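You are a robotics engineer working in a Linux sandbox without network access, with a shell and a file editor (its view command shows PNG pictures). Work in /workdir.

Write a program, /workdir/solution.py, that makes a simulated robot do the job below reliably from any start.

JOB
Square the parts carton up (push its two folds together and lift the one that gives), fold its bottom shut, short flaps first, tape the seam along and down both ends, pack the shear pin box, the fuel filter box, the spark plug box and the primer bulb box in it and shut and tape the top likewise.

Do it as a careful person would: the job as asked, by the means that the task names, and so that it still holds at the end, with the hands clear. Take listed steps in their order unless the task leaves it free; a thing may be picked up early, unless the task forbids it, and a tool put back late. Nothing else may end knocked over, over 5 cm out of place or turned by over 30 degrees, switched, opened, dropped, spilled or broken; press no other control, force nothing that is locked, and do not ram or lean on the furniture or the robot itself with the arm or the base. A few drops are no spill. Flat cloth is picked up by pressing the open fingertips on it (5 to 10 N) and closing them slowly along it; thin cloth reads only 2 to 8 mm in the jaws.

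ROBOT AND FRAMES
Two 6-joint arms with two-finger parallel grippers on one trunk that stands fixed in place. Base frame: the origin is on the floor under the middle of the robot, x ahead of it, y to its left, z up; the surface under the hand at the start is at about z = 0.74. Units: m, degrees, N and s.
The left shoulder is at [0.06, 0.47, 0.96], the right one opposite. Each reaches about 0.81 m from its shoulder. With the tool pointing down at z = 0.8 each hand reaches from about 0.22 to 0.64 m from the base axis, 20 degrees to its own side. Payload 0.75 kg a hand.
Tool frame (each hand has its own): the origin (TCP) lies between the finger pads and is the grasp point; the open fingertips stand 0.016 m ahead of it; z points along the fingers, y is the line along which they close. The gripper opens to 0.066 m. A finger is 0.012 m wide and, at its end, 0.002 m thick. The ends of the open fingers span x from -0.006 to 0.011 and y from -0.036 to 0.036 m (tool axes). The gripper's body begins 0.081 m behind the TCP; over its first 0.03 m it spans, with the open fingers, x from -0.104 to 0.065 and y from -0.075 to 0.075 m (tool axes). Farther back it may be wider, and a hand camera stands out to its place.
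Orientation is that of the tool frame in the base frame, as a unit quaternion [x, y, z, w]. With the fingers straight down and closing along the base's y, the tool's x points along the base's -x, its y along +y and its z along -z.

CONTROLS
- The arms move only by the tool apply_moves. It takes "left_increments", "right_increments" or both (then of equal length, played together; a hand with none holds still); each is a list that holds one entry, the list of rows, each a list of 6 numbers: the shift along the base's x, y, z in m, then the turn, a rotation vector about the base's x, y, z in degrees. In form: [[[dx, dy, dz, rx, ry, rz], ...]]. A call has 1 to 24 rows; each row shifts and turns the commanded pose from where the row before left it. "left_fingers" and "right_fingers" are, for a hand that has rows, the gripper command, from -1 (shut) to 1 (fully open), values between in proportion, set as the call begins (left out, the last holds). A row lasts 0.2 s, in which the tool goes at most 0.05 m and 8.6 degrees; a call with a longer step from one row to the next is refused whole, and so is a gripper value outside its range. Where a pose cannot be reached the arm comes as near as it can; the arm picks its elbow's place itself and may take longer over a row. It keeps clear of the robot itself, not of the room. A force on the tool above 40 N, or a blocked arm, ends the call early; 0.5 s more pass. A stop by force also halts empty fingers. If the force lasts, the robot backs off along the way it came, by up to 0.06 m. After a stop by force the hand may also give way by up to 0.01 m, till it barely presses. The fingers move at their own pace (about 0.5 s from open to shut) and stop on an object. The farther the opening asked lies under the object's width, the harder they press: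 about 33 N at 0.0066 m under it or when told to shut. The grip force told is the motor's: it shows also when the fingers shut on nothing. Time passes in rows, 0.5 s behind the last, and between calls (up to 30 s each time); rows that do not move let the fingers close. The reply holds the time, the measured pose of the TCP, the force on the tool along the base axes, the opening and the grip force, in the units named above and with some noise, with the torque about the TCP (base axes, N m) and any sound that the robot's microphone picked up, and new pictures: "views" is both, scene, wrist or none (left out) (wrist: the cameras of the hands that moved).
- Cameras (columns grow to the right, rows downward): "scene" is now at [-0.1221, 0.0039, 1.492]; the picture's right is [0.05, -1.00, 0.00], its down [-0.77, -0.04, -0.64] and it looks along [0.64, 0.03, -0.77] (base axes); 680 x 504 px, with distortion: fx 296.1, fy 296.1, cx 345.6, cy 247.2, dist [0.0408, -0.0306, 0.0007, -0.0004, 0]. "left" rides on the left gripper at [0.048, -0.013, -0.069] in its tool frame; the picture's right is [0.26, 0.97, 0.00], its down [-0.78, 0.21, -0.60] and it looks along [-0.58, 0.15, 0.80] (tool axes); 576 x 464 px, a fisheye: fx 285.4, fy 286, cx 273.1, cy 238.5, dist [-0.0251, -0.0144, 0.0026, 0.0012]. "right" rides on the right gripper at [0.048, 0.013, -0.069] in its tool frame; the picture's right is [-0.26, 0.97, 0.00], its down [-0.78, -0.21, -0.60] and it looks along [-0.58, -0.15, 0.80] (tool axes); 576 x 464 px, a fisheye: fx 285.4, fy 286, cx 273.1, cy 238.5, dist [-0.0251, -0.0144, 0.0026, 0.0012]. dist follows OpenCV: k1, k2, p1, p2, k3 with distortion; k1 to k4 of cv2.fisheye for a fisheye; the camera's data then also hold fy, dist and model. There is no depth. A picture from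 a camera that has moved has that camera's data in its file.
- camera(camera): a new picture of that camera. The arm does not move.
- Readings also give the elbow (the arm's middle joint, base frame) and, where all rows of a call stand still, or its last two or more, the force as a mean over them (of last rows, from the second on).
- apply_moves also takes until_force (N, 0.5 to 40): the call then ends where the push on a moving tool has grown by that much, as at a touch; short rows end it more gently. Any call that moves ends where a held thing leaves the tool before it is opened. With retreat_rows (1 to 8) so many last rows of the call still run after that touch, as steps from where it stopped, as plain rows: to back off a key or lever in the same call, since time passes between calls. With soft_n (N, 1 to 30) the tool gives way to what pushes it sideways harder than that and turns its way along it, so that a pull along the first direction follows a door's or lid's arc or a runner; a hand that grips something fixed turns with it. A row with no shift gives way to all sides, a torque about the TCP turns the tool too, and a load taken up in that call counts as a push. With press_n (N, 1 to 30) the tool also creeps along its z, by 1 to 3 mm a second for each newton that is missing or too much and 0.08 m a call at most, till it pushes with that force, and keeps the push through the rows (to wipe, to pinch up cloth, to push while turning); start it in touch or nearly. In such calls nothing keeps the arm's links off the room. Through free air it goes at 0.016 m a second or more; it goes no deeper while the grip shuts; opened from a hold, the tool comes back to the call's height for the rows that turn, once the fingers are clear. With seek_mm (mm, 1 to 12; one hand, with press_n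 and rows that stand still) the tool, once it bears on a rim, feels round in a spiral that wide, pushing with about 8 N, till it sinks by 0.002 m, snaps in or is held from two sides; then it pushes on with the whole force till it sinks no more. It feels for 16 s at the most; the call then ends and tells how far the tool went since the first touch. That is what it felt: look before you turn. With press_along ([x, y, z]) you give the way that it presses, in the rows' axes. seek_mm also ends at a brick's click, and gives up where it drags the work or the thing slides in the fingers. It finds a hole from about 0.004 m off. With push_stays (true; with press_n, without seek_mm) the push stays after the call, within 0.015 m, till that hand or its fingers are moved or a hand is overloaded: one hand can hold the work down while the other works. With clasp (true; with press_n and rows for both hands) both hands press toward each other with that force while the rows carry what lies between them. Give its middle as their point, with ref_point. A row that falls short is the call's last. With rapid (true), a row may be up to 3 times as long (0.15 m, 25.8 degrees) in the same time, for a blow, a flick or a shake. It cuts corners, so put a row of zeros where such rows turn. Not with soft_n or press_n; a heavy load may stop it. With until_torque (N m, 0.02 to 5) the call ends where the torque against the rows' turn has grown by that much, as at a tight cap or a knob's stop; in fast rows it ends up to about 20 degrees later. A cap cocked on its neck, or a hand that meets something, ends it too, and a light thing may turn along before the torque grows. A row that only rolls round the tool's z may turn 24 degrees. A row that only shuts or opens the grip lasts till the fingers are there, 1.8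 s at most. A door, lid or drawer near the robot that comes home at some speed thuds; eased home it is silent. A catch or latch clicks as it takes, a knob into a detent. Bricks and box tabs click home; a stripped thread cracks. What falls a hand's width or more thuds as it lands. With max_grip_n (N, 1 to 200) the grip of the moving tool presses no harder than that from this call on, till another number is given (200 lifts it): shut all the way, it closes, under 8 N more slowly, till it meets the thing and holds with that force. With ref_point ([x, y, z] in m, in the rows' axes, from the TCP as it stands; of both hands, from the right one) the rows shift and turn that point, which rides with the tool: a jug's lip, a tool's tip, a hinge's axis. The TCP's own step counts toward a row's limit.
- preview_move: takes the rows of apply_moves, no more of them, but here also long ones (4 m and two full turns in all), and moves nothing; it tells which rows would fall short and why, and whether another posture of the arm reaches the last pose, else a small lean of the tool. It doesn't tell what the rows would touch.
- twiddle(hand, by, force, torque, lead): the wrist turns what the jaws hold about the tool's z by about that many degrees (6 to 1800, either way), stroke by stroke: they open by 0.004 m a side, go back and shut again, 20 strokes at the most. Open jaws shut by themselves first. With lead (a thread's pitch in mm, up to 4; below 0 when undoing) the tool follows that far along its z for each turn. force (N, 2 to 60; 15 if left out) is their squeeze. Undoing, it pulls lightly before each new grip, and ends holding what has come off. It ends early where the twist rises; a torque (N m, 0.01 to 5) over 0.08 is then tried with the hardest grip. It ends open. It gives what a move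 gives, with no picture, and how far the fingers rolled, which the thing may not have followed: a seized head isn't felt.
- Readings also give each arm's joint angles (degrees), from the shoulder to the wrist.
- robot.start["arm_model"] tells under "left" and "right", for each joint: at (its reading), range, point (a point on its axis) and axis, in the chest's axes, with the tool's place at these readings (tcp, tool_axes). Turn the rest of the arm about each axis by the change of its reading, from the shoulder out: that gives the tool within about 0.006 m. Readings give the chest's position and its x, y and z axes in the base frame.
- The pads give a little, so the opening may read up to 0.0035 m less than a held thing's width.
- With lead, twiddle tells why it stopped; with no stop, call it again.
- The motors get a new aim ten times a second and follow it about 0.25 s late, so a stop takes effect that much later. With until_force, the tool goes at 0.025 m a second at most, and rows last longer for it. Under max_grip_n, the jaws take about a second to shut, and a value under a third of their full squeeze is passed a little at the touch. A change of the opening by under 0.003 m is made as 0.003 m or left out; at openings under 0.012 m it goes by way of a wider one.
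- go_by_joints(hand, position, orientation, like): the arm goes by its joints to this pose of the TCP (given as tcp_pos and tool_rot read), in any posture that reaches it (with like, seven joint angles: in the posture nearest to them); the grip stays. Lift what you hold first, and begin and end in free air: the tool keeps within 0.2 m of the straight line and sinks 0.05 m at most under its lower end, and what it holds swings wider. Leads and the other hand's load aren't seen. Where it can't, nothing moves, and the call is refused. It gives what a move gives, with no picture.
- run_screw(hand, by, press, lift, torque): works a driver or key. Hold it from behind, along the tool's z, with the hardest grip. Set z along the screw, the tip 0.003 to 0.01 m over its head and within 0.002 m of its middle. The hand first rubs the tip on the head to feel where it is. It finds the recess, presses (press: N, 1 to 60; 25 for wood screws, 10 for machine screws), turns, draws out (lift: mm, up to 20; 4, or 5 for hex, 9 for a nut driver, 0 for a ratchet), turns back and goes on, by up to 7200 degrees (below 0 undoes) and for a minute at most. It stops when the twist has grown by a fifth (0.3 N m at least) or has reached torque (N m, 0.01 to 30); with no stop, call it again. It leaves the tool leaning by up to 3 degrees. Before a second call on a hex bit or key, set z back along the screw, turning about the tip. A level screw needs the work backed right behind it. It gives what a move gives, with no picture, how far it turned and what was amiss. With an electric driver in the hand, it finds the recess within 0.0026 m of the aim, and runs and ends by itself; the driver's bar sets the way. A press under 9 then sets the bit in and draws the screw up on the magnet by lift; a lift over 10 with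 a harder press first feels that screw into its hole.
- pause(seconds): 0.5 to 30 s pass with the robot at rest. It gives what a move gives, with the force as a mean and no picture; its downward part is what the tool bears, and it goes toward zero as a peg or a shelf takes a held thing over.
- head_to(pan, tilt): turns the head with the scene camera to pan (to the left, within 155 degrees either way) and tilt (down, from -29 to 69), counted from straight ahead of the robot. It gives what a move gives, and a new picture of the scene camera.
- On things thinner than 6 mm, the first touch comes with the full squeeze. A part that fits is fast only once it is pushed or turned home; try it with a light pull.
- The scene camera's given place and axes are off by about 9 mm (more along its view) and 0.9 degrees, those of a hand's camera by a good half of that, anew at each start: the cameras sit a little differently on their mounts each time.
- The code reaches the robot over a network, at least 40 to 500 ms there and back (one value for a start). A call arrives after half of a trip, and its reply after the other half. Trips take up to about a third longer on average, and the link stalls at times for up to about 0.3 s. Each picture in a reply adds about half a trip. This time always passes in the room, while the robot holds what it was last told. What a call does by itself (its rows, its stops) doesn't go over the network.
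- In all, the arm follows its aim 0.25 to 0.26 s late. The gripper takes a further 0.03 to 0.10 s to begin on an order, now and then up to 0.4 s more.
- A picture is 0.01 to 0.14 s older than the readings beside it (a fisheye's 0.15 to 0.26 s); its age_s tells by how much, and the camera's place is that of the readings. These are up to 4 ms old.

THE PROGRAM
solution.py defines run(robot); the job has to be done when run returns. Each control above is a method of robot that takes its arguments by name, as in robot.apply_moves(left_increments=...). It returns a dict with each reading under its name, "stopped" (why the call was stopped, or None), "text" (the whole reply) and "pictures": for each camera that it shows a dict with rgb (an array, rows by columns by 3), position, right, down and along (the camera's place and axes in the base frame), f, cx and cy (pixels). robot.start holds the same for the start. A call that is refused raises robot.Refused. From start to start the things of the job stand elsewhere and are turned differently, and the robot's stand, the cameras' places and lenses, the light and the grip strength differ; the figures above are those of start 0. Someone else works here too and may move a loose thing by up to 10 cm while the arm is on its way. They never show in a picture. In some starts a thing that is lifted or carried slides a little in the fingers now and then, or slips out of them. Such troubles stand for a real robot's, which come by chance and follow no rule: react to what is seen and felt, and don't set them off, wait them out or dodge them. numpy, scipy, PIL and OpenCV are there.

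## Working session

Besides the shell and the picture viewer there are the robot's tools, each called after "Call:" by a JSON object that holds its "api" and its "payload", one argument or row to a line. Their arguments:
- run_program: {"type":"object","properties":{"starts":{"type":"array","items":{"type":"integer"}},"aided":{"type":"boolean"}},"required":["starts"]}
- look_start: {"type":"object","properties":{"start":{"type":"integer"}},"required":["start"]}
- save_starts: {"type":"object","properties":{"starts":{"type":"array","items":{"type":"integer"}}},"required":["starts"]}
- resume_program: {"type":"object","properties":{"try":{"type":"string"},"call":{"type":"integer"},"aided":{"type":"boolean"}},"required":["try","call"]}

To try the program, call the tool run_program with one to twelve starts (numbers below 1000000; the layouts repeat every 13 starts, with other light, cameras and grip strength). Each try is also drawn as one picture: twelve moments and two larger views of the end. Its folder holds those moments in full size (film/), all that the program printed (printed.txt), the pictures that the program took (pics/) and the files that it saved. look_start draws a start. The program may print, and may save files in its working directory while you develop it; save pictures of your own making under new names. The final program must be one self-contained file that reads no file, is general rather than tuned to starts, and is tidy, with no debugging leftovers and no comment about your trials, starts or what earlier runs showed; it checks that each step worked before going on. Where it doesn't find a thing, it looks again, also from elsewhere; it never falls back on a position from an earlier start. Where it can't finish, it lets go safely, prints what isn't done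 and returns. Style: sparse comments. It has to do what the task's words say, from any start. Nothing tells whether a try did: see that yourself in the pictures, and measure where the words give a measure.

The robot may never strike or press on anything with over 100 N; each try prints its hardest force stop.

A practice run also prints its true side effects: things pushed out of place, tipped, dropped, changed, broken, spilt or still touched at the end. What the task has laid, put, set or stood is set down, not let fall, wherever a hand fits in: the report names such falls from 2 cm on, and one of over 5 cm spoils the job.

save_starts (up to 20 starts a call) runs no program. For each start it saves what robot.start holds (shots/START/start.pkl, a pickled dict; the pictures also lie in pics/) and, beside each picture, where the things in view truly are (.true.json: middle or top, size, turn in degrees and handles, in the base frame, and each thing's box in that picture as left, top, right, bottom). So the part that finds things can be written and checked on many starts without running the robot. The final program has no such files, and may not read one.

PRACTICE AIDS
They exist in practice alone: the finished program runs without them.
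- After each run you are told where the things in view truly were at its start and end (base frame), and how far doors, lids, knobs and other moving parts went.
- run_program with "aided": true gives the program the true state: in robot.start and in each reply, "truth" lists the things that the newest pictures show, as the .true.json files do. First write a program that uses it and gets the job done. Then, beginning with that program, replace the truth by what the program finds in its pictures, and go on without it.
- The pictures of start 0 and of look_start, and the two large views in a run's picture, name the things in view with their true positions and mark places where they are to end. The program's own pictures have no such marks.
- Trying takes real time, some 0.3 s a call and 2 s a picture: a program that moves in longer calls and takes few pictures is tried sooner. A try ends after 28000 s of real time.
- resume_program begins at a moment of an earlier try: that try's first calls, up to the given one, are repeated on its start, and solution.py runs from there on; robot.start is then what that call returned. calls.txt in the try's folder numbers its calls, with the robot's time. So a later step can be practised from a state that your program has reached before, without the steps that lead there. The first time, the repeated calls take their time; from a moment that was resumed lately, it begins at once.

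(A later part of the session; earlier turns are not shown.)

Call:
{"api": "run_program", "payload": {
  "starts": [1001,1002,1003,1004,1005,1006]
}}

```text
start 1001: the program ran to its end; ended at 1528 s after 797 calls; force stops 0; side effects: none; picture: runs/098_start1001/film.png
truly, at the start (base frame, m): shear pin box middle [0.334, -0.263, 0.752], turned -90.0 degrees; parts carton inside top [0.304, 0.028, 0.813], turned -89.0 degrees; fuel filter box middle [0.548, 0.179, 0.758], turned 134.0 degrees; spark plug box middle [0.325, 0.206, 0.753], turned 172.0 degrees; primer bulb box middle [0.612, -0.16, 0.756], turned -104.0 degrees; parts carton back wall middle [0.348, -0.111, 0.751], turned to 178.0 degrees (shut 90.0, open 0.0); parts carton back top flap middle [0.431, -0.11, 0.751], turned to 0.0 degrees (shut 90.0, open 0.0); parts carton back bottom flap middle [0.264, -0.112, 0.751], turned to 0.0 degrees (shut 90.0, open 0.0); parts carton front top flap middle [0.43, 0.03, 0.742], turned to 0.0 degrees (shut 90.0, open 0.0); parts carton left wall middle [0.346, 0.059, 0.748], turned to 2.0 degrees (shut 90.0, open 0.0); parts carton left bottom flap middle [0.266, 0.058, 0.748], turned to 0.0 degrees (shut 90.0, open 0.0); red tape gun middle [0.445, -0.406, 0.769], turned 10.0 degrees; parts carton left top flap middle [0.426, 0.06, 0.748], turned to 0.0 degrees (shut 90.0, open 0.0); parts carton front bottom flap middle [0.262, 0.028, 0.742], turned to 0.0 degrees (shut 90.0, open 0.0)
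truly, at the end (base frame, m): parts carton middle [0.394, 0.007, 0.79], turned -22.0 degrees; parts carton back top flap middle [0.349, -0.092, 0.838], turned to 90.5 degrees (shut 90.0, open 0.0); red tape gun middle [0.448, -0.407, 0.769], turned 10.0 degrees; parts carton back wall middle [0.335, -0.125, 0.79], turned to 88.4 degrees (shut 90.0, open 0.0); parts carton left top flap middle [0.303, -0.035, 0.83], turned to 97.5 degrees (shut 90.0, open 0.0); parts carton front top flap middle [0.38, -0.026, 0.838], turned to 90.6 degrees (shut 90.0, open 0.0); parts carton left wall middle [0.27, -0.02, 0.79], turned to 91.6 degrees (shut 90.0, open 0.0)
truly, parts that move: parts carton back wall turns from 90 (shut) to 0 (open) degrees: 178 at the start, 45 to 178 on the way, 88.4 at the end; parts carton back top flap turns from 90 (shut) to 0 (open) degrees: 0 at the start, -95.7 to 90.7 on the way, 90.5 at the end; parts carton back bottom flap turns from 90 (shut) to 0 (open) degrees: 0 at the start, -12.8 to 90.6 on the way, 90 at the end; parts carton front top flap turns from 90 (shut) to 0 (open) degrees: 0 at the start, -98.4 to 90.6 on the way, 90.6 at the end; parts carton left wall turns from 90 (shut) to 0 (open) degrees: 2 at the start, 2 to 135 on the way, 91.6 at the end; parts carton left bottom flap turns from 90 (shut) to 0 (open) degrees: 0 at the start, 0 to 160.9 on the way, 89.7 at the end; parts carton left top flap turns from 90 (shut) to 0 (open) degrees: 0 at the start, -1.4 to 160.9 on the way, 97.5 at the end; parts carton front bottom flap turns from 90 (shut) to 0 (open) degrees: 0 at the start, 0 to 90.6 on the way, 90 at the end
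not yet: the fuel filter box has been moved
not yet: it does not come out right
the carton is packed, shut and taped

start 1002: the program ran to its end; ended at 1232 s after 679 calls; force stops 0; side effects: none; picture: runs/098_start1002/film.png
truly, at the start (base frame, m): shear pin box middle [0.346, -0.28, 0.752], turned 173.0 degrees; parts carton inside top [0.376, 0.022, 0.813], turned -88.0 degrees; fuel filter box middle [0.414, 0.189, 0.758], turned -82.0 degrees; spark plug box middle [0.344, 0.232, 0.753], turned -99.0 degrees; primer bulb box middle [0.454, -0.253, 0.756], turned -66.0 degrees; parts carton back wall middle [0.423, -0.116, 0.751], turned to 178.0 degrees (shut 90.0, open 0.0); parts carton back bottom flap middle [0.339, -0.119, 0.751], turned to 0.0 degrees (shut 90.0, open 0.0); parts carton back top flap middle [0.507, -0.113, 0.751], turned to 0.0 degrees (shut 90.0, open 0.0); parts carton left bottom flap middle [0.337, 0.051, 0.748], turned to 0.0 degrees (shut 90.0, open 0.0); parts carton left wall middle [0.417, 0.054, 0.748], turned to 2.0 degrees (shut 90.0, open 0.0); parts carton front bottom flap middle [0.335, 0.021, 0.742], turned to 0.0 degrees (shut 90.0, open 0.0); parts carton left top flap middle [0.497, 0.057, 0.748], turned to 0.0 degrees (shut 90.0, open 0.0); red tape gun middle [0.518, -0.452, 0.769], turned 20.0 degrees; parts carton front top flap middle [0.502, 0.027, 0.742], turned to 0.0 degrees (shut 90.0, open 0.0); leaflet middle [0.752, -0.016, 0.873], turned -98.0 degrees
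truly, at the end (base frame, m): parts carton middle [0.405, -0.003, 0.79], turned -22.0 degrees; parts carton back top flap middle [0.36, -0.102, 0.838], turned to 90.5 degrees (shut 90.0, open 0.0); parts carton back wall middle [0.346, -0.135, 0.79], turned to 88.3 degrees (shut 90.0, open 0.0); parts carton right top flap middle [0.437, -0.093, 0.831], turned to 95.5 degrees (shut 90.0, open 0.0); parts carton left top flap middle [0.314, -0.045, 0.83], turned to 97.3 degrees (shut 90.0, open 0.0); parts carton front top flap middle [0.391, -0.036, 0.838], turned to 90.5 degrees (shut 90.0, open 0.0); parts carton right wall middle [0.47, -0.108, 0.79], turned to 91.7 degrees (shut 90.0, open 0.0); red tape gun middle [0.517, -0.455, 0.769], turned 18.0 degrees; parts carton left wall middle [0.281, -0.031, 0.79], turned to 91.7 degrees (shut 90.0, open 0.0)
truly, parts that move: parts carton back wall turns from 90 (shut) to 0 (open) degrees: 178 at the start, 45 to 178 on the way, 88.3 at the end; parts carton back bottom flap turns from 90 (shut) to 0 (open) degrees: 0 at the start, -8 to 90.5 on the way, 90 at the end; parts carton back top flap turns from 90 (shut) to 0 (open) degrees: 0 at the start, -96.4 to 90.6 on the way, 90.5 at the end; parts carton left bottom flap turns from 90 (shut) to 0 (open) degrees: 0 at the start, 0 to 158.7 on the way, 89.7 at the end; parts carton left wall turns from 90 (shut) to 0 (open) degrees: 2 at the start, 2 to 135 on the way, 91.7 at the end; parts carton front bottom flap turns from 90 (shut) to 0 (open) degrees: 0 at the start, 0 to 90.5 on the way, 90 at the end; parts carton left top flap turns from 90 (shut) to 0 (open) degrees: 0 at the start, -1.4 to 163.7 on the way, 97.3 at the end; parts carton front top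 flap turns from 90 (shut) to 0 (open) degrees: 0 at the start, -97.2 to 90.6 on the way, 90.5 at the end
the carton is packed, shut and taped

start 1003: the program ran to its end; ended at 3785 s after 2192 calls; force stops 0; side effects: none; picture: runs/098_start1003/film.png
truly, at the start (base frame, m): shear pin box middle [0.355, -0.462, 0.752], turned -180.0 degrees; parts carton inside top [0.462, -0.174, 0.813], turned -104.0 degrees; fuel filter box middle [0.492, 0.124, 0.758], turned -10.0 degrees; spark plug box middle [0.495, -0.006, 0.753], turned -27.0 degrees; primer bulb box middle [0.494, -0.49, 0.756], turned 180.0 degrees; parts carton left bottom flap middle [0.433, -0.136, 0.748], turned to 0.0 degrees (shut 90.0, open 0.0); parts carton front bottom flap middle [0.422, -0.164, 0.742], turned to 0.0 degrees (shut 90.0, open 0.0); parts carton left wall middle [0.51, -0.156, 0.748], turned to 2.0 degrees (shut 90.0, open 0.0); parts carton back bottom flap middle [0.387, -0.3, 0.751], turned to 0.0 degrees (shut 90.0, open 0.0); parts carton back wall middle [0.468, -0.32, 0.751], turned to 178.0 degrees (shut 90.0, open 0.0); parts carton back top flap middle [0.55, -0.341, 0.751], turned to 0.0 degrees (shut 90.0, open 0.0); parts carton left top flap middle [0.588, -0.175, 0.748], turned to 0.0 degrees (shut 90.0, open 0.0); parts carton front top flap middle [0.584, -0.206, 0.742], turned to 0.0 degrees (shut 90.0, open 0.0); leaflet middle [0.735, -0.143, 0.873], turned -100.0 degrees; red tape gun middle [0.527, -0.642, 0.769], turned 14.0 degrees
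truly, at the end (base frame, m): parts carton middle [0.388, 0.017, 0.79], turned -20.0 degrees; fuel filter box middle [0.379, -0.085, 0.764], turned 72.0 degrees; spark plug box middle [0.349, -0.07, 0.79], turned -124.0 degrees; parts carton left top flap middle [0.304, -0.027, 0.83], turned to 97.2 degrees (shut 90.0, open 0.0); parts carton front top flap middle [0.379, -0.008, 0.861], turned to 50.3 degrees (shut 90.0, open 0.0); parts carton back top flap middle [0.353, -0.093, 0.86], turned to 51.2 degrees (shut 90.0, open 0.0); parts carton left wall middle [0.27, -0.017, 0.79], turned to 87.9 degrees (shut 90.0, open 0.0); parts carton right top flap middle [0.428, -0.075, 0.831], turned to 94.5 degrees (shut 90.0, open 0.0); parts carton back wall middle [0.344, -0.119, 0.79], turned to 92.1 degrees (shut 90.0, open 0.0); parts carton front bottom flap middle [0.376, -0.016, 0.742], turned to 90.0 degrees (shut 90.0, open 0.0); parts carton right wall middle [0.462, -0.086, 0.79], turned to 87.9 degrees (shut 90.0, open 0.0); parts carton right bottom flap middle [0.428, -0.075, 0.745], turned to 89.7 degrees (shut 90.0, open 0.0)
truly, parts that move: parts carton left bottom flap turns from 90 (shut) to 0 (open) degrees: 0 at the start, 0 to 160.5 on the way, 89.7 at the end; parts carton front bottom flap turns from 90 (shut) to 0 (open) degrees: 0 at the start, -0.1 to 90.7 on the way, 90 at the end; parts carton left wall turns from 90 (shut) to 0 (open) degrees: 2 at the start, 2 to 135 on the way, 87.9 at the end; parts carton back bottom flap turns from 90 (shut) to 0 (open) degrees: 0 at the start, -16.5 to 90.6 on the way, 90 at the end; parts carton back wall turns from 90 (shut) to 0 (open) degrees: 178 at the start, 45 to 178 on the way, 92.1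 at the end; parts carton back top flap turns from 90 (shut) to 0 (open) degrees: 0 at the start, -96.1 to 90.5 on the way, 51.2 at the end; parts carton left top flap turns from 90 (shut) to 0 (open) degrees: 0 at the start, -1.4 to 163.7 on the way, 97.2 at the end; parts carton front top flap turns from 90 (shut) to 0 (open) degrees: 0 at the start, -98.9 to 90.6 on the way, 50.3 at the end
een moved
not yet: the tape gun has been moved
not yet: the tape gun has been moved
not yet: the tape gun has been moved
not yet: the tape gun has been moved
not yet: the tape gun has been moved
not yet: the tape gun has been moved
not yet: the tape gun has been moved
not yet: the tape gun has been moved
not yet: the tape gun has been moved
not yet: the tape gun has been moved
not yet: the tape gun has been moved
not yet: the tape gun has been moved
not yet: the tape gun has been moved
not yet: the tape gun has been moved
not yet: the tape gun has been moved
not yet: the tape gun has been moved
not yet: the tape gun has been moved
not yet: the tape gun has been moved
not yet: the tape gun has been moved
not yet: the tape gun has been moved
not yet: the tape gun has been moved
not yet: the tape gun has been moved
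not yet: the tape gun has been moved
not yet: the tape gun has been moved
not yet: the tape gun has been moved
not yet: the tape gun has been moved
not yet: the tape gun has been moved
not yet: the tape gun has been moved
not yet: the tape gun has been moved
not yet: the tape gun has been moved
not yet: the tape gun has been moved
not yet: the tape gun has been moved
not yet: the tape gun has been moved
not yet: the tape gun has been moved
not yet: the tape gun has been moved
not yet: the tape gun has been moved
not yet: the tape gun has been moved
not yet: the tape gun has been moved
not yet: the tape gun has been moved
not yet: the tape gun has been moved
not yet: the tape gun has been moved
not yet: the tape gun has been moved
not yet: the tape gun has been moved
not yet: the tape gun has been moved
not yet: the tape gun has been moved
not yet: the tape gun has been moved
not yet: the tape gun has been moved
not yet: the tape gun has been moved
not yet: the tape gun has been moved
not yet: the tape gun has been moved
not yet: the tape gun has been moved
not yet: the tape gun has been moved
not yet: the tape gun has been moved
not yet: the tape gun has been moved
not yet: the tape gun has been moved
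not yet: the tape gun has been moved
not yet: the tape gun has been moved
not yet: the tape gun has been moved
not yet: the tape gun has been moved
not yet: the tape gun has been moved
not yet: the tape gun has been moved
not yet: the tape gun has been moved
not yet: the tape gun has been moved
stopped while shutting and taping the top: the tape gun has been moved
not done: shutting and taping the top; putting the tape gun back; taking the hands away

start 1004: the program ran to its end; ended at 1579 s after 740 calls; force stops 0; side effects: none; picture: runs/098_start1004/film.png
truly, at the start (base frame, m): shear pin box middle [0.591, -0.161, 0.752], turned -71.0 degrees; parts carton inside top [0.491, 0.099, 0.813], turned 75.0 degrees; fuel filter box middle [0.273, 0.28, 0.758], turned -36.0 degrees; spark plug box middle [0.247, 0.132, 0.753], turned -24.0 degrees; primer bulb box middle [0.655, 0.09, 0.756], turned 6.0 degrees; parts carton back top flap middle [0.405, 0.267, 0.751], turned to 0.0 degrees (shut 90.0, open 0.0); parts carton back wall middle [0.486, 0.245, 0.751], turned to 178.0 degrees (shut 90.0, open 0.0); parts carton left top flap middle [0.365, 0.102, 0.748], turned to 0.0 degrees (shut 90.0, open 0.0); parts carton left wall middle [0.442, 0.081, 0.748], turned to 2.0 degrees (shut 90.0, open 0.0); parts carton back bottom flap middle [0.567, 0.224, 0.751], turned to 0.0 degrees (shut 90.0, open 0.0); parts carton front top flap middle [0.369, 0.132, 0.742], turned to 0.0 degrees (shut 90.0, open 0.0); leaflet middle [0.7, 0.438, 0.873], turned -31.0 degrees; parts carton left bottom flap middle [0.519, 0.06, 0.748], turned to 0.0 degrees (shut 90.0, open 0.0); parts carton front bottom flap middle [0.531, 0.088, 0.742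], turned to 0.0 degrees (shut 90.0, open 0.0)
truly, at the end (base frame, m): parts carton middle [0.433, 0.042, 0.79], turned -21.0 degrees; parts carton back top flap middle [0.391, -0.058, 0.838], turned to 90.7 degrees (shut 90.0, open 0.0); parts carton back wall middle [0.379, -0.091, 0.79], turned to 88.8 degrees (shut 90.0, open 0.0); parts carton right top flap middle [0.468, -0.048, 0.83], turned to 96.7 degrees (shut 90.0, open 0.0); parts carton left top flap middle [0.344, -0.001, 0.829], turned to 98.1 degrees (shut 90.0, open 0.0); parts carton front top flap middle [0.42, 0.009, 0.838], turned to 90.6 degrees (shut 90.0, open 0.0); parts carton left wall middle [0.311, 0.012, 0.79], turned to 91.2 degrees (shut 90.0, open 0.0); parts carton right wall middle [0.501, -0.062, 0.79], turned to 91.2 degrees (shut 90.0, open 0.0)
truly, parts that move: parts carton back top flap turns from 90 (shut) to 0 (open) degrees: 0 at the start, -96.7 to 90.8 on the way, 90.7 at the end; parts carton back wall turns from 90 (shut) to 0 (open) degrees: 178 at the start, 45 to 178 on the way, 88.8 at the end; parts carton left top flap turns from 90 (shut) to 0 (open) degrees: 0 at the start, -1.4 to 164 on the way, 98.1 at the end; parts carton left wall turns from 90 (shut) to 0 (open) degrees: 2 at the start, 2 to 135 on the way, 91.2 at the end; parts carton back bottom flap turns from 90 (shut) to 0 (open) degrees: 0 at the start, -10.1 to 90.7 on the way, 90 at the end; parts carton front top flap turns from 90 (shut) to 0 (open) degrees: 0 at the start, -96.8 to 90.7 on the way, 90.6 at the end; parts carton left bottom flap turns from 90 (shut) to 0 (open) degrees: 0 at the start, 0 to 162 on the way, 89.7 at the end; parts carton front bottom flap turns from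 90 (shut) to 0 (open) degrees: 0 at the start, -0.1 to 90.6 on the way, 90 at the end
not yet: it does not come out right
not yet: it does not come out right
not yet: it does not come out right
not yet: it does not come out right
not yet: the spark plug box has been moved
the carton is packed, shut and taped

start 1005: the program ran to its end; ended at 1807 s after 891 calls; force stops 0; side effects: none; picture: runs/098_start1005/film.png
truly, at the start (base frame, m): shear pin box middle [0.304, -0.326, 0.752], turned 38.0 degrees; parts carton inside top [0.382, -0.04, 0.813], turned -84.0 degrees; fuel filter box middle [0.335, 0.139, 0.758], turned -149.0 degrees; spark plug box middle [0.44, 0.191, 0.753], turned 56.0 degrees; primer bulb box middle [0.513, -0.316, 0.756], turned -176.0 degrees; parts carton left bottom flap middle [0.341, -0.014, 0.748], turned to 0.0 degrees (shut 90.0, open 0.0); parts carton left wall middle [0.42, -0.005, 0.748], turned to 2.0 degrees (shut 90.0, open 0.0); parts carton back bottom flap middle [0.355, -0.183, 0.751], turned to 0.0 degrees (shut 90.0, open 0.0); parts carton front bottom flap middle [0.34, -0.044, 0.742], turned to 0.0 degrees (shut 90.0, open 0.0); parts carton back wall middle [0.438, -0.174, 0.751], turned to 178.0 degrees (shut 90.0, open 0.0); parts carton left top flap middle [0.5, 0.003, 0.748], turned to 0.0 degrees (shut 90.0, open 0.0); parts carton back top flap middle [0.522, -0.165, 0.751], turned to 0.0 degrees (shut 90.0, open 0.0); parts carton front top flap middle [0.507, -0.026, 0.742], turned to 0.0 degrees (shut 90.0, open 0.0); red tape gun middle [0.537, -0.469, 0.769], turned 11.0 degrees
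truly, at the end (base frame, m): parts carton middle [0.397, 0.016, 0.79], turned -21.0 degrees; parts carton back top flap middle [0.354, -0.083, 0.838], turned to 90.4 degrees (shut 90.0, open 0.0); parts carton back wall middle [0.341, -0.116, 0.79], turned to 87.7 degrees (shut 90.0, open 0.0); parts carton left top flap middle [0.306, -0.028, 0.829], turned to 97.6 degrees (shut 90.0, open 0.0); parts carton front top flap middle [0.385, -0.017, 0.838], turned to 90.5 degrees (shut 90.0, open 0.0); red tape gun middle [0.54, -0.467, 0.769], turned 11.0 degrees; parts carton left wall middle [0.274, -0.014, 0.79], turned to 92.3 degrees (shut 90.0, open 0.0)
truly, parts that move: parts carton left bottom flap turns from 90 (shut) to 0 (open) degrees: 0 at the start, 0 to 159.4 on the way, 89.7 at the end; parts carton left wall turns from 90 (shut) to 0 (open) degrees: 2 at the start, 2 to 135 on the way, 92.3 at the end; parts carton back bottom flap turns from 90 (shut) to 0 (open) degrees: 0 at the start, -15.1 to 90.5 on the way, 90 at the end; parts carton front bottom flap turns from 90 (shut) to 0 (open) degrees: 0 at the start, -0.1 to 90.5 on the way, 90 at the end; parts carton back wall turns from 90 (shut) to 0 (open) degrees: 178 at the start, 45 to 178 on the way, 87.7 at the end; parts carton left top flap turns from 90 (shut) to 0 (open) degrees: 0 at the start, -1.4 to 160.8 on the way, 97.6 at the end; parts carton back top flap turns from 90 (shut) to 0 (open) degrees: 0 at the start, -96.5 to 90.6 on the way, 90.4 at the end; parts carton front top flap turns from 90 (shut) to 0 (open) degrees: 0 at the start, -96.9 to 90.6 on the way, 90.5 at the end
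not yet: it does not come out right
not yet: it does not come out right
not yet: stopped in row 3 (left hand): the held thing left the tool; the commanded pose is now the measured one
the carton is packed, shut and taped

start 1006: the program ran to its end; ended at 1250 s after 673 calls; force stops 0; side effects: none; picture: runs/098_start1006/film.png
truly, at the start (base frame, m): parts carton middle [0.328, -0.05, 0.742], turned -83.0 degrees; shear pin box middle [0.329, -0.326, 0.752], turned 30.0 degrees; parts carton inside top [0.286, -0.055, 0.813], turned -83.0 degrees; fuel filter box middle [0.552, 0.014, 0.758], turned 143.0 degrees; spark plug box middle [0.337, 0.166, 0.753], turned -57.0 degrees; primer bulb box middle [0.56, -0.271, 0.756], turned 113.0 degrees; parts carton back top flap middle [0.428, -0.179, 0.751], turned to 0.0 degrees (shut 90.0, open 0.0); parts carton back wall middle [0.345, -0.189, 0.751], turned to 178.0 degrees (shut 90.0, open 0.0); parts carton left wall middle [0.324, -0.02, 0.748], turned to 2.0 degrees (shut 90.0, open 0.0); parts carton left top flap middle [0.404, -0.011, 0.748], turned to 0.0 degrees (shut 90.0, open 0.0); parts carton back bottom flap middle [0.262, -0.199, 0.751], turned to 0.0 degrees (shut 90.0, open 0.0); parts carton front top flap middle [0.411, -0.04, 0.742], turned to 0.0 degrees (shut 90.0, open 0.0); parts carton left bottom flap middle [0.245, -0.03, 0.748], turned to 0.0 degrees (shut 90.0, open 0.0); parts carton front bottom flap middle [0.245, -0.06, 0.742], turned to 0.0 degrees (shut 90.0, open 0.0); red tape gun middle [0.456, -0.523, 0.769], turned 17.0 degrees
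truly, at the end (base frame, m): parts carton middle [0.4, 0.0, 0.79], turned -19.0 degrees; parts carton back top flap middle [0.368, -0.103, 0.838], turned to 90.5 degrees (shut 90.0, open 0.0); parts carton back wall middle [0.356, -0.137, 0.79], turned to 91.3 degrees (shut 90.0, open 0.0); parts carton left top flap middle [0.315, -0.046, 0.828], turned to 99.1 degrees (shut 90.0, open 0.0); parts carton front top flap middle [0.388, -0.034, 0.838], turned to 90.8 degrees (shut 90.0, open 0.0); red tape gun middle [0.46, -0.527, 0.769], turned 16.0 degrees; parts carton left wall middle [0.282, -0.035, 0.79], turned to 88.7 degrees (shut 90.0, open 0.0)
truly, parts that move: parts carton back top flap turns from 90 (shut) to 0 (open) degrees: 0 at the start, -97 to 90.6 on the way, 90.5 at the end; parts carton back wall turns from 90 (shut) to 0 (open) degrees: 178 at the start, 45 to 178 on the way, 91.3 at the end; parts carton left wall turns from 90 (shut) to 0 (open) degrees: 2 at the start, 2 to 135 on the way, 88.7 at the end; parts carton left top flap turns from 90 (shut) to 0 (open) degrees: 0 at the start, -1.4 to 162 on the way, 99.1 at the end; parts carton back bottom flap turns from 90 (shut) to 0 (open) degrees: 0 at the start, -9 to 90.6 on the way, 90 at the end; parts carton front top flap turns from 90 (shut) to 0 (open) degrees: 0 at the start, -99.5 to 90.8 on the way, 90.8 at the end; parts carton left bottom flap turns from 90 (shut) to 0 (open) degrees: 0 at the start, 0 to 160.9 on the way, 89.7 at the end; parts carton front bottom flap turns from 90 (shut) to 0 (open) degrees: 0 at the start, -0.3 to 90.6 on the way, 90 at the end
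not yet: it does not come out right
the carton is packed, shut and taped
```

```bash
cd /workdir; d=runs/098_start1003; uniq -c $d/printed.txt | cut -c1-150; ls $d/pics | grep png | wc -l; ls $d/pics | grep png | tail -12 | tr '\n' ' '; grep -n camera $d/calls.txt | awk '{printf "%s ", $1}' | sed 's/[0-9]*://g' | cut -c1-900
```

```text
      3 not yet: it does not come out right
      1 not yet: the tape does not take
      8 not yet: the tape gun has been moved
      1 not yet: the tape gun is not found
    102 not yet: the tape gun has been moved
      1 stopped while shutting and taping the top: the tape gun has been moved
      1 not done: shutting and taping the top; putting the tape gun back; taking the hands away
365
932_right.png 936_right.png 944_right.png 948_right.png 957_right.png 961_right.png 969_right.png 973_right.png 981_right.png 985_right.png 993_right.png 997_right.png 6 7 10 11 14 15 18 19 23 24 27 28 32 33 36 37 40 41 44 45 48 52 62 72 73 77 88 95 98 99 104 113 122 125 126 130 142 152 155 159 169 178 179 184 198 205 208 212 221 224 225 234 235 244 245 248 249 270 271 287 288 301 302 316 317 331 332 348 352 356 403 404 407 411 426 430 434 497 498 501 505 518 519 530 531 534 538 551 560 563 564 567 571 585 595 598 599 602 606 619 628 631 632 635 639 650 660 663 664 682 683 700 701 717 721 724 727 730 734 742 746 754 758 766 770 778 782 790 794 802 811 815 823 827 835 838 841 844 848 851 854 857 860 870 874 882 886 894 898 906 910 918 922 930 934 942 951 955 963 967 975 979 987 991 999 1003 1011 1015 1023 1039 1040 1043 1047 1063 1067 1070 1073 1076 1080 1088 1091 1094 1097 1101 1109 1113 1121 1125 1133 1137 1145 1149 1157 1166 1170 1178 1182 1190 1194 1202 1206 1214 1218 1226 1230 1238 1247 1251 1259 1263 1271 1275 1283 1287 1295 1299 1307 1311 1319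 13
```

View /workdir/runs/098_start1003/film.png

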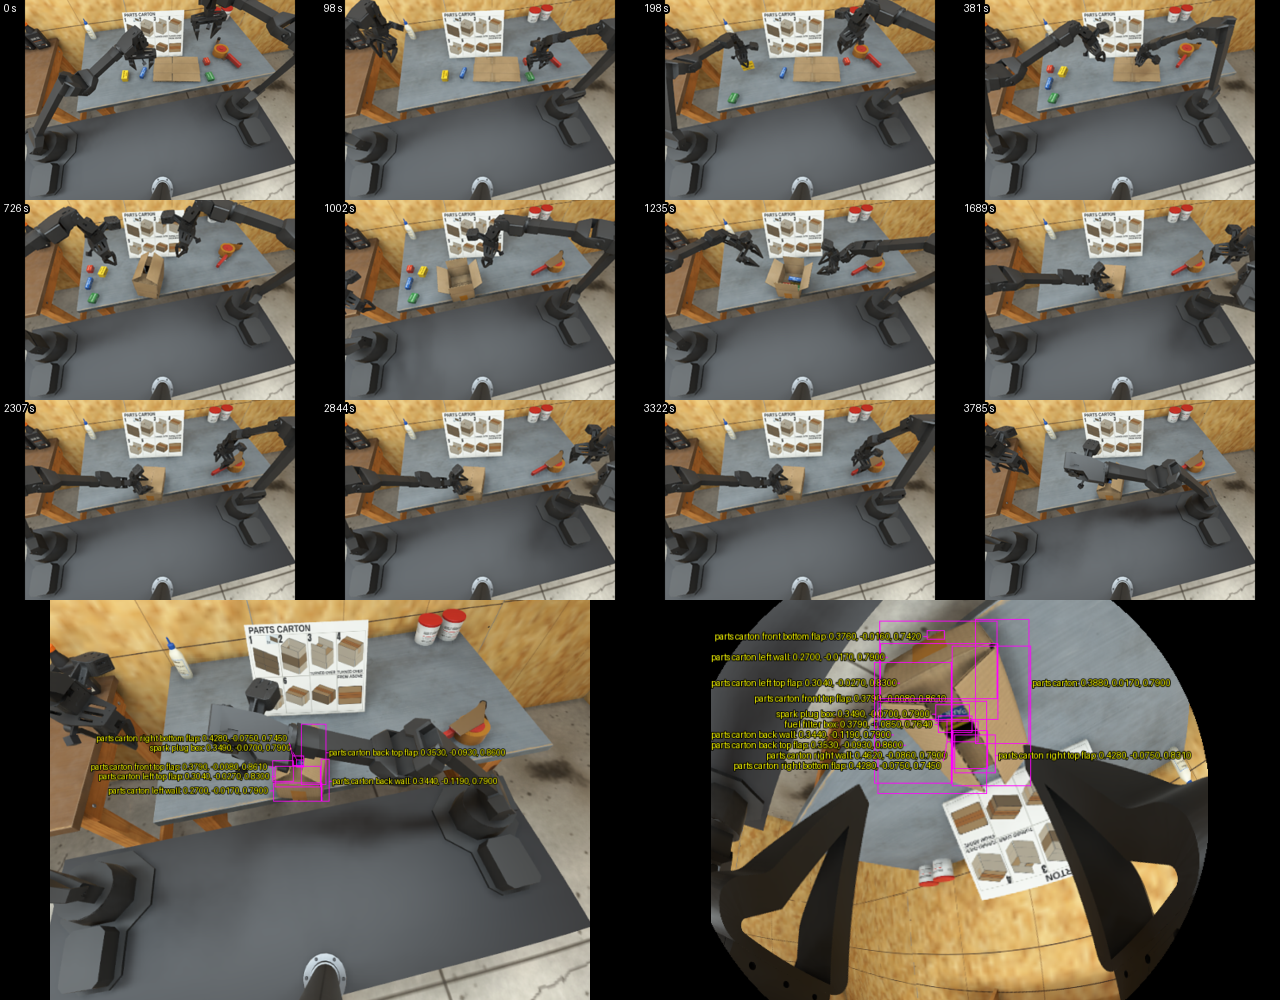

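```bash
cd /workdir; d=runs/098_start1003; ls $d/pics | grep png | sort -n | awk -F_ '$1>=325 && $1<=540 || $1>=715 && $1<=731' | tr '\n' ' '; sed -n '356,402p;434,497p' $d/calls.txt | awk '{printf "%s:%s:%s ", $1,$2,substr($4,1,2)}'; ls $d/film
```

```text
328_left.png 329_right.png 343_left.png 344_right.png 359_left.png 360_right.png 375_left.png 376_right.png 393_right.png 397_right.png 401_right.png 451_left.png 452_right.png 455_right.png 459_right.png 475_right.png 479_right.png 483_right.png 717_left.png 720_left.png 721_right.png 356:639.8:ca 357:641.4:ap 358:642.7:ap 359:644.5:ap 360:646.0:ap 361:651.4:ap 362:653.4:ap 363:655.3:ap 364:656.5:ap 365:660.9:ap 366:662.6:ap 367:664.0:ap 368:665.3:ap 369:666.7:ap 370:668.2:ap 371:669.4:ap 372:670.5:ap 373:671.7:ap 374:673.0:ap 375:674.1:ap 376:675.8:ap 377:677.8:ap 378:678.9:ap 379:680.9:ap 380:682.4:ap 381:683.6:ap 382:685.5:ap 383:687.2:ap 384:688.4:ap 385:690.4:pa 386:691.8:ap 387:693.1:ap 388:693.9:go 389:698.5:ap 390:704.0:ap 391:705.3:ap 392:707.3:ap 393:712.7:ap 394:714.6:ap 395:715.8:ap 396:717.3:ap 397:718.7:ap 398:720.2:ap 399:721.4:ap 400:722.2:go 401:726.4:ap 402:727.4:pa 434:794.7:ca 435:796.2:ap 436:797.5:ap 437:799.3:ap 438:800.8:ap 439:806.2:ap 440:808.3:ap 441:810.2:ap 442:811.4:ap 443:816.0:ap 444:817.7:ap 445:819.1:ap 446:820.5:ap 447:822.1:ap 448:823.4:ap 449:824.5:ap 450:825.8:ap 451:826.9:ap 452:828.1:ap 453:829.7:ap 454:831.6:ap 455:833.0:ap 456:834.9:ap 457:836.5:ap 458:837.6:ap 459:839.4:ap 460:841.1:ap 461:842.3:ap 462:847.7:ap 463:850.6:ap 464:853.6:ap 465:859.0:ap 466:862.5:ap 467:865.9:ap 468:867.3:ap 469:868.5:ap 470:869.6:ap 471:870.8:ap 472:872.0:ap 473:873.3:ap 474:874.7:ap 475:876.0:ap 476:877.2:ap 477:879.2:ap 478:881.3:ap 479:882.9:ap 480:884.7:ap 481:890.0:ap 482:891.0:ap 483:896.4:ap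 484:900.1:ap 485:902.1:ap 486:907.4:ap 487:909.4:pa 488:910.8:ap 489:912.3:ap 490:915.3:ap 491:916.0:go 492:917.6:ap 493:919.8:ap 494:920.5:go 495:924.9:ap 496:926.0:pa 497:926.0:ca 00_0s.png
01_98s.png
02_198s.png
03_381s.png
04_726s.png
05_1002s.png
06_1235s.png
07_1689s.png
08_2307s.png
09_2844s.png
10_3322s.png
11_3785s.png
```

```bash
cd /workdir; d=runs/098_start1003; ls $d/pics | grep png | sort -n | awk -F_ '$1>=484 && $1<=900' | tr '\n' ' '; cat $d/pics/721_right.json | cut -c1-600; cat mos.py | head -20
```

```text
549_left.png 550_right.png 553_right.png 557_right.png 571_left.png 572_right.png 583_left.png 584_right.png 588_left.png 592_left.png 605_left.png 614_left.png 617_left.png 618_right.png 622_left.png 626_left.png 640_left.png 650_left.png 653_left.png 654_right.png 658_left.png 662_left.png 675_left.png 684_left.png 687_left.png 688_right.png 691_left.png 696_left.png 707_left.png 717_left.png 720_left.png 721_right.png 740_left.png 741_right.png 758_left.png 759_right.png 776_right.png 780_right.png 783_right.png 786_right.png 789_right.png 793_right.png 801_right.png 805_right.png 814_right.png 818_right.png 826_right.png 830_right.png 838_right.png 842_right.png 850_right.png 855_right.png 863_right.png 872_right.png 876_right.png 884_right.png 888_right.png 896_right.png 899_right.png {"position": [0.2848, -0.1956, 1.0715], "right": [-0.8554, 0.5102, 0.0894], "down": [0.3693, 0.4799, 0.7958], "along": [0.3631, 0.7138, -0.5989], "f": 285.4, "cx": 273.1, "cy": 238.5, "fy": 286.0, "dist": [-0.0251, -0.0144, 0.0026, 0.0012], "model": "fisheye", "age_s": 0.187}
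import sys
from PIL import Image, ImageDraw
# usage: mos.py ncols scale file[:l,t,r,b] ...
import os; os.path.exists('/workdir/tmp/m.png') and os.remove('/workdir/tmp/m.png')
nc=int(sys.argv[1]); sc=float(sys.argv[2]); ims=[]
for a in sys.argv[3:]:
    f,*c=a.split(':'); f=sorted(__import__('glob').glob(f))[-1]; m=Image.open(f).convert('RGB')
    if c: m=m.crop(tuple(map(int,c[0].split(','))))
    m=m.resize((int(m.width*sc),int(m.height*sc)),Image.LANCZOS)
    ImageDraw.Draw(m).text((2,2),f.split('/')[-1][:-4],fill=(255,255,0))
    ims.append(m)
w=max(m.width for m in ims);h=max(m.height for m in ims)
W=Image.new('RGB',(w*nc,h*((len(ims)+nc-1)//nc)))
for i,m in enumerate(ims): W.paste(m,(w*(i%nc),h*(i//nc)))
W.save('/workdir/tmp/m.png'); print(W.size)
```

```bash
cd /workdir; d=runs/098_start1003/pics; python3 mos.py 3 .7 $d/479_right.png $d/483_right.png $d/780_right.png $d/786_right.png $d/801_right.png $d/805_right.png
```

```text
(1209, 648)
```

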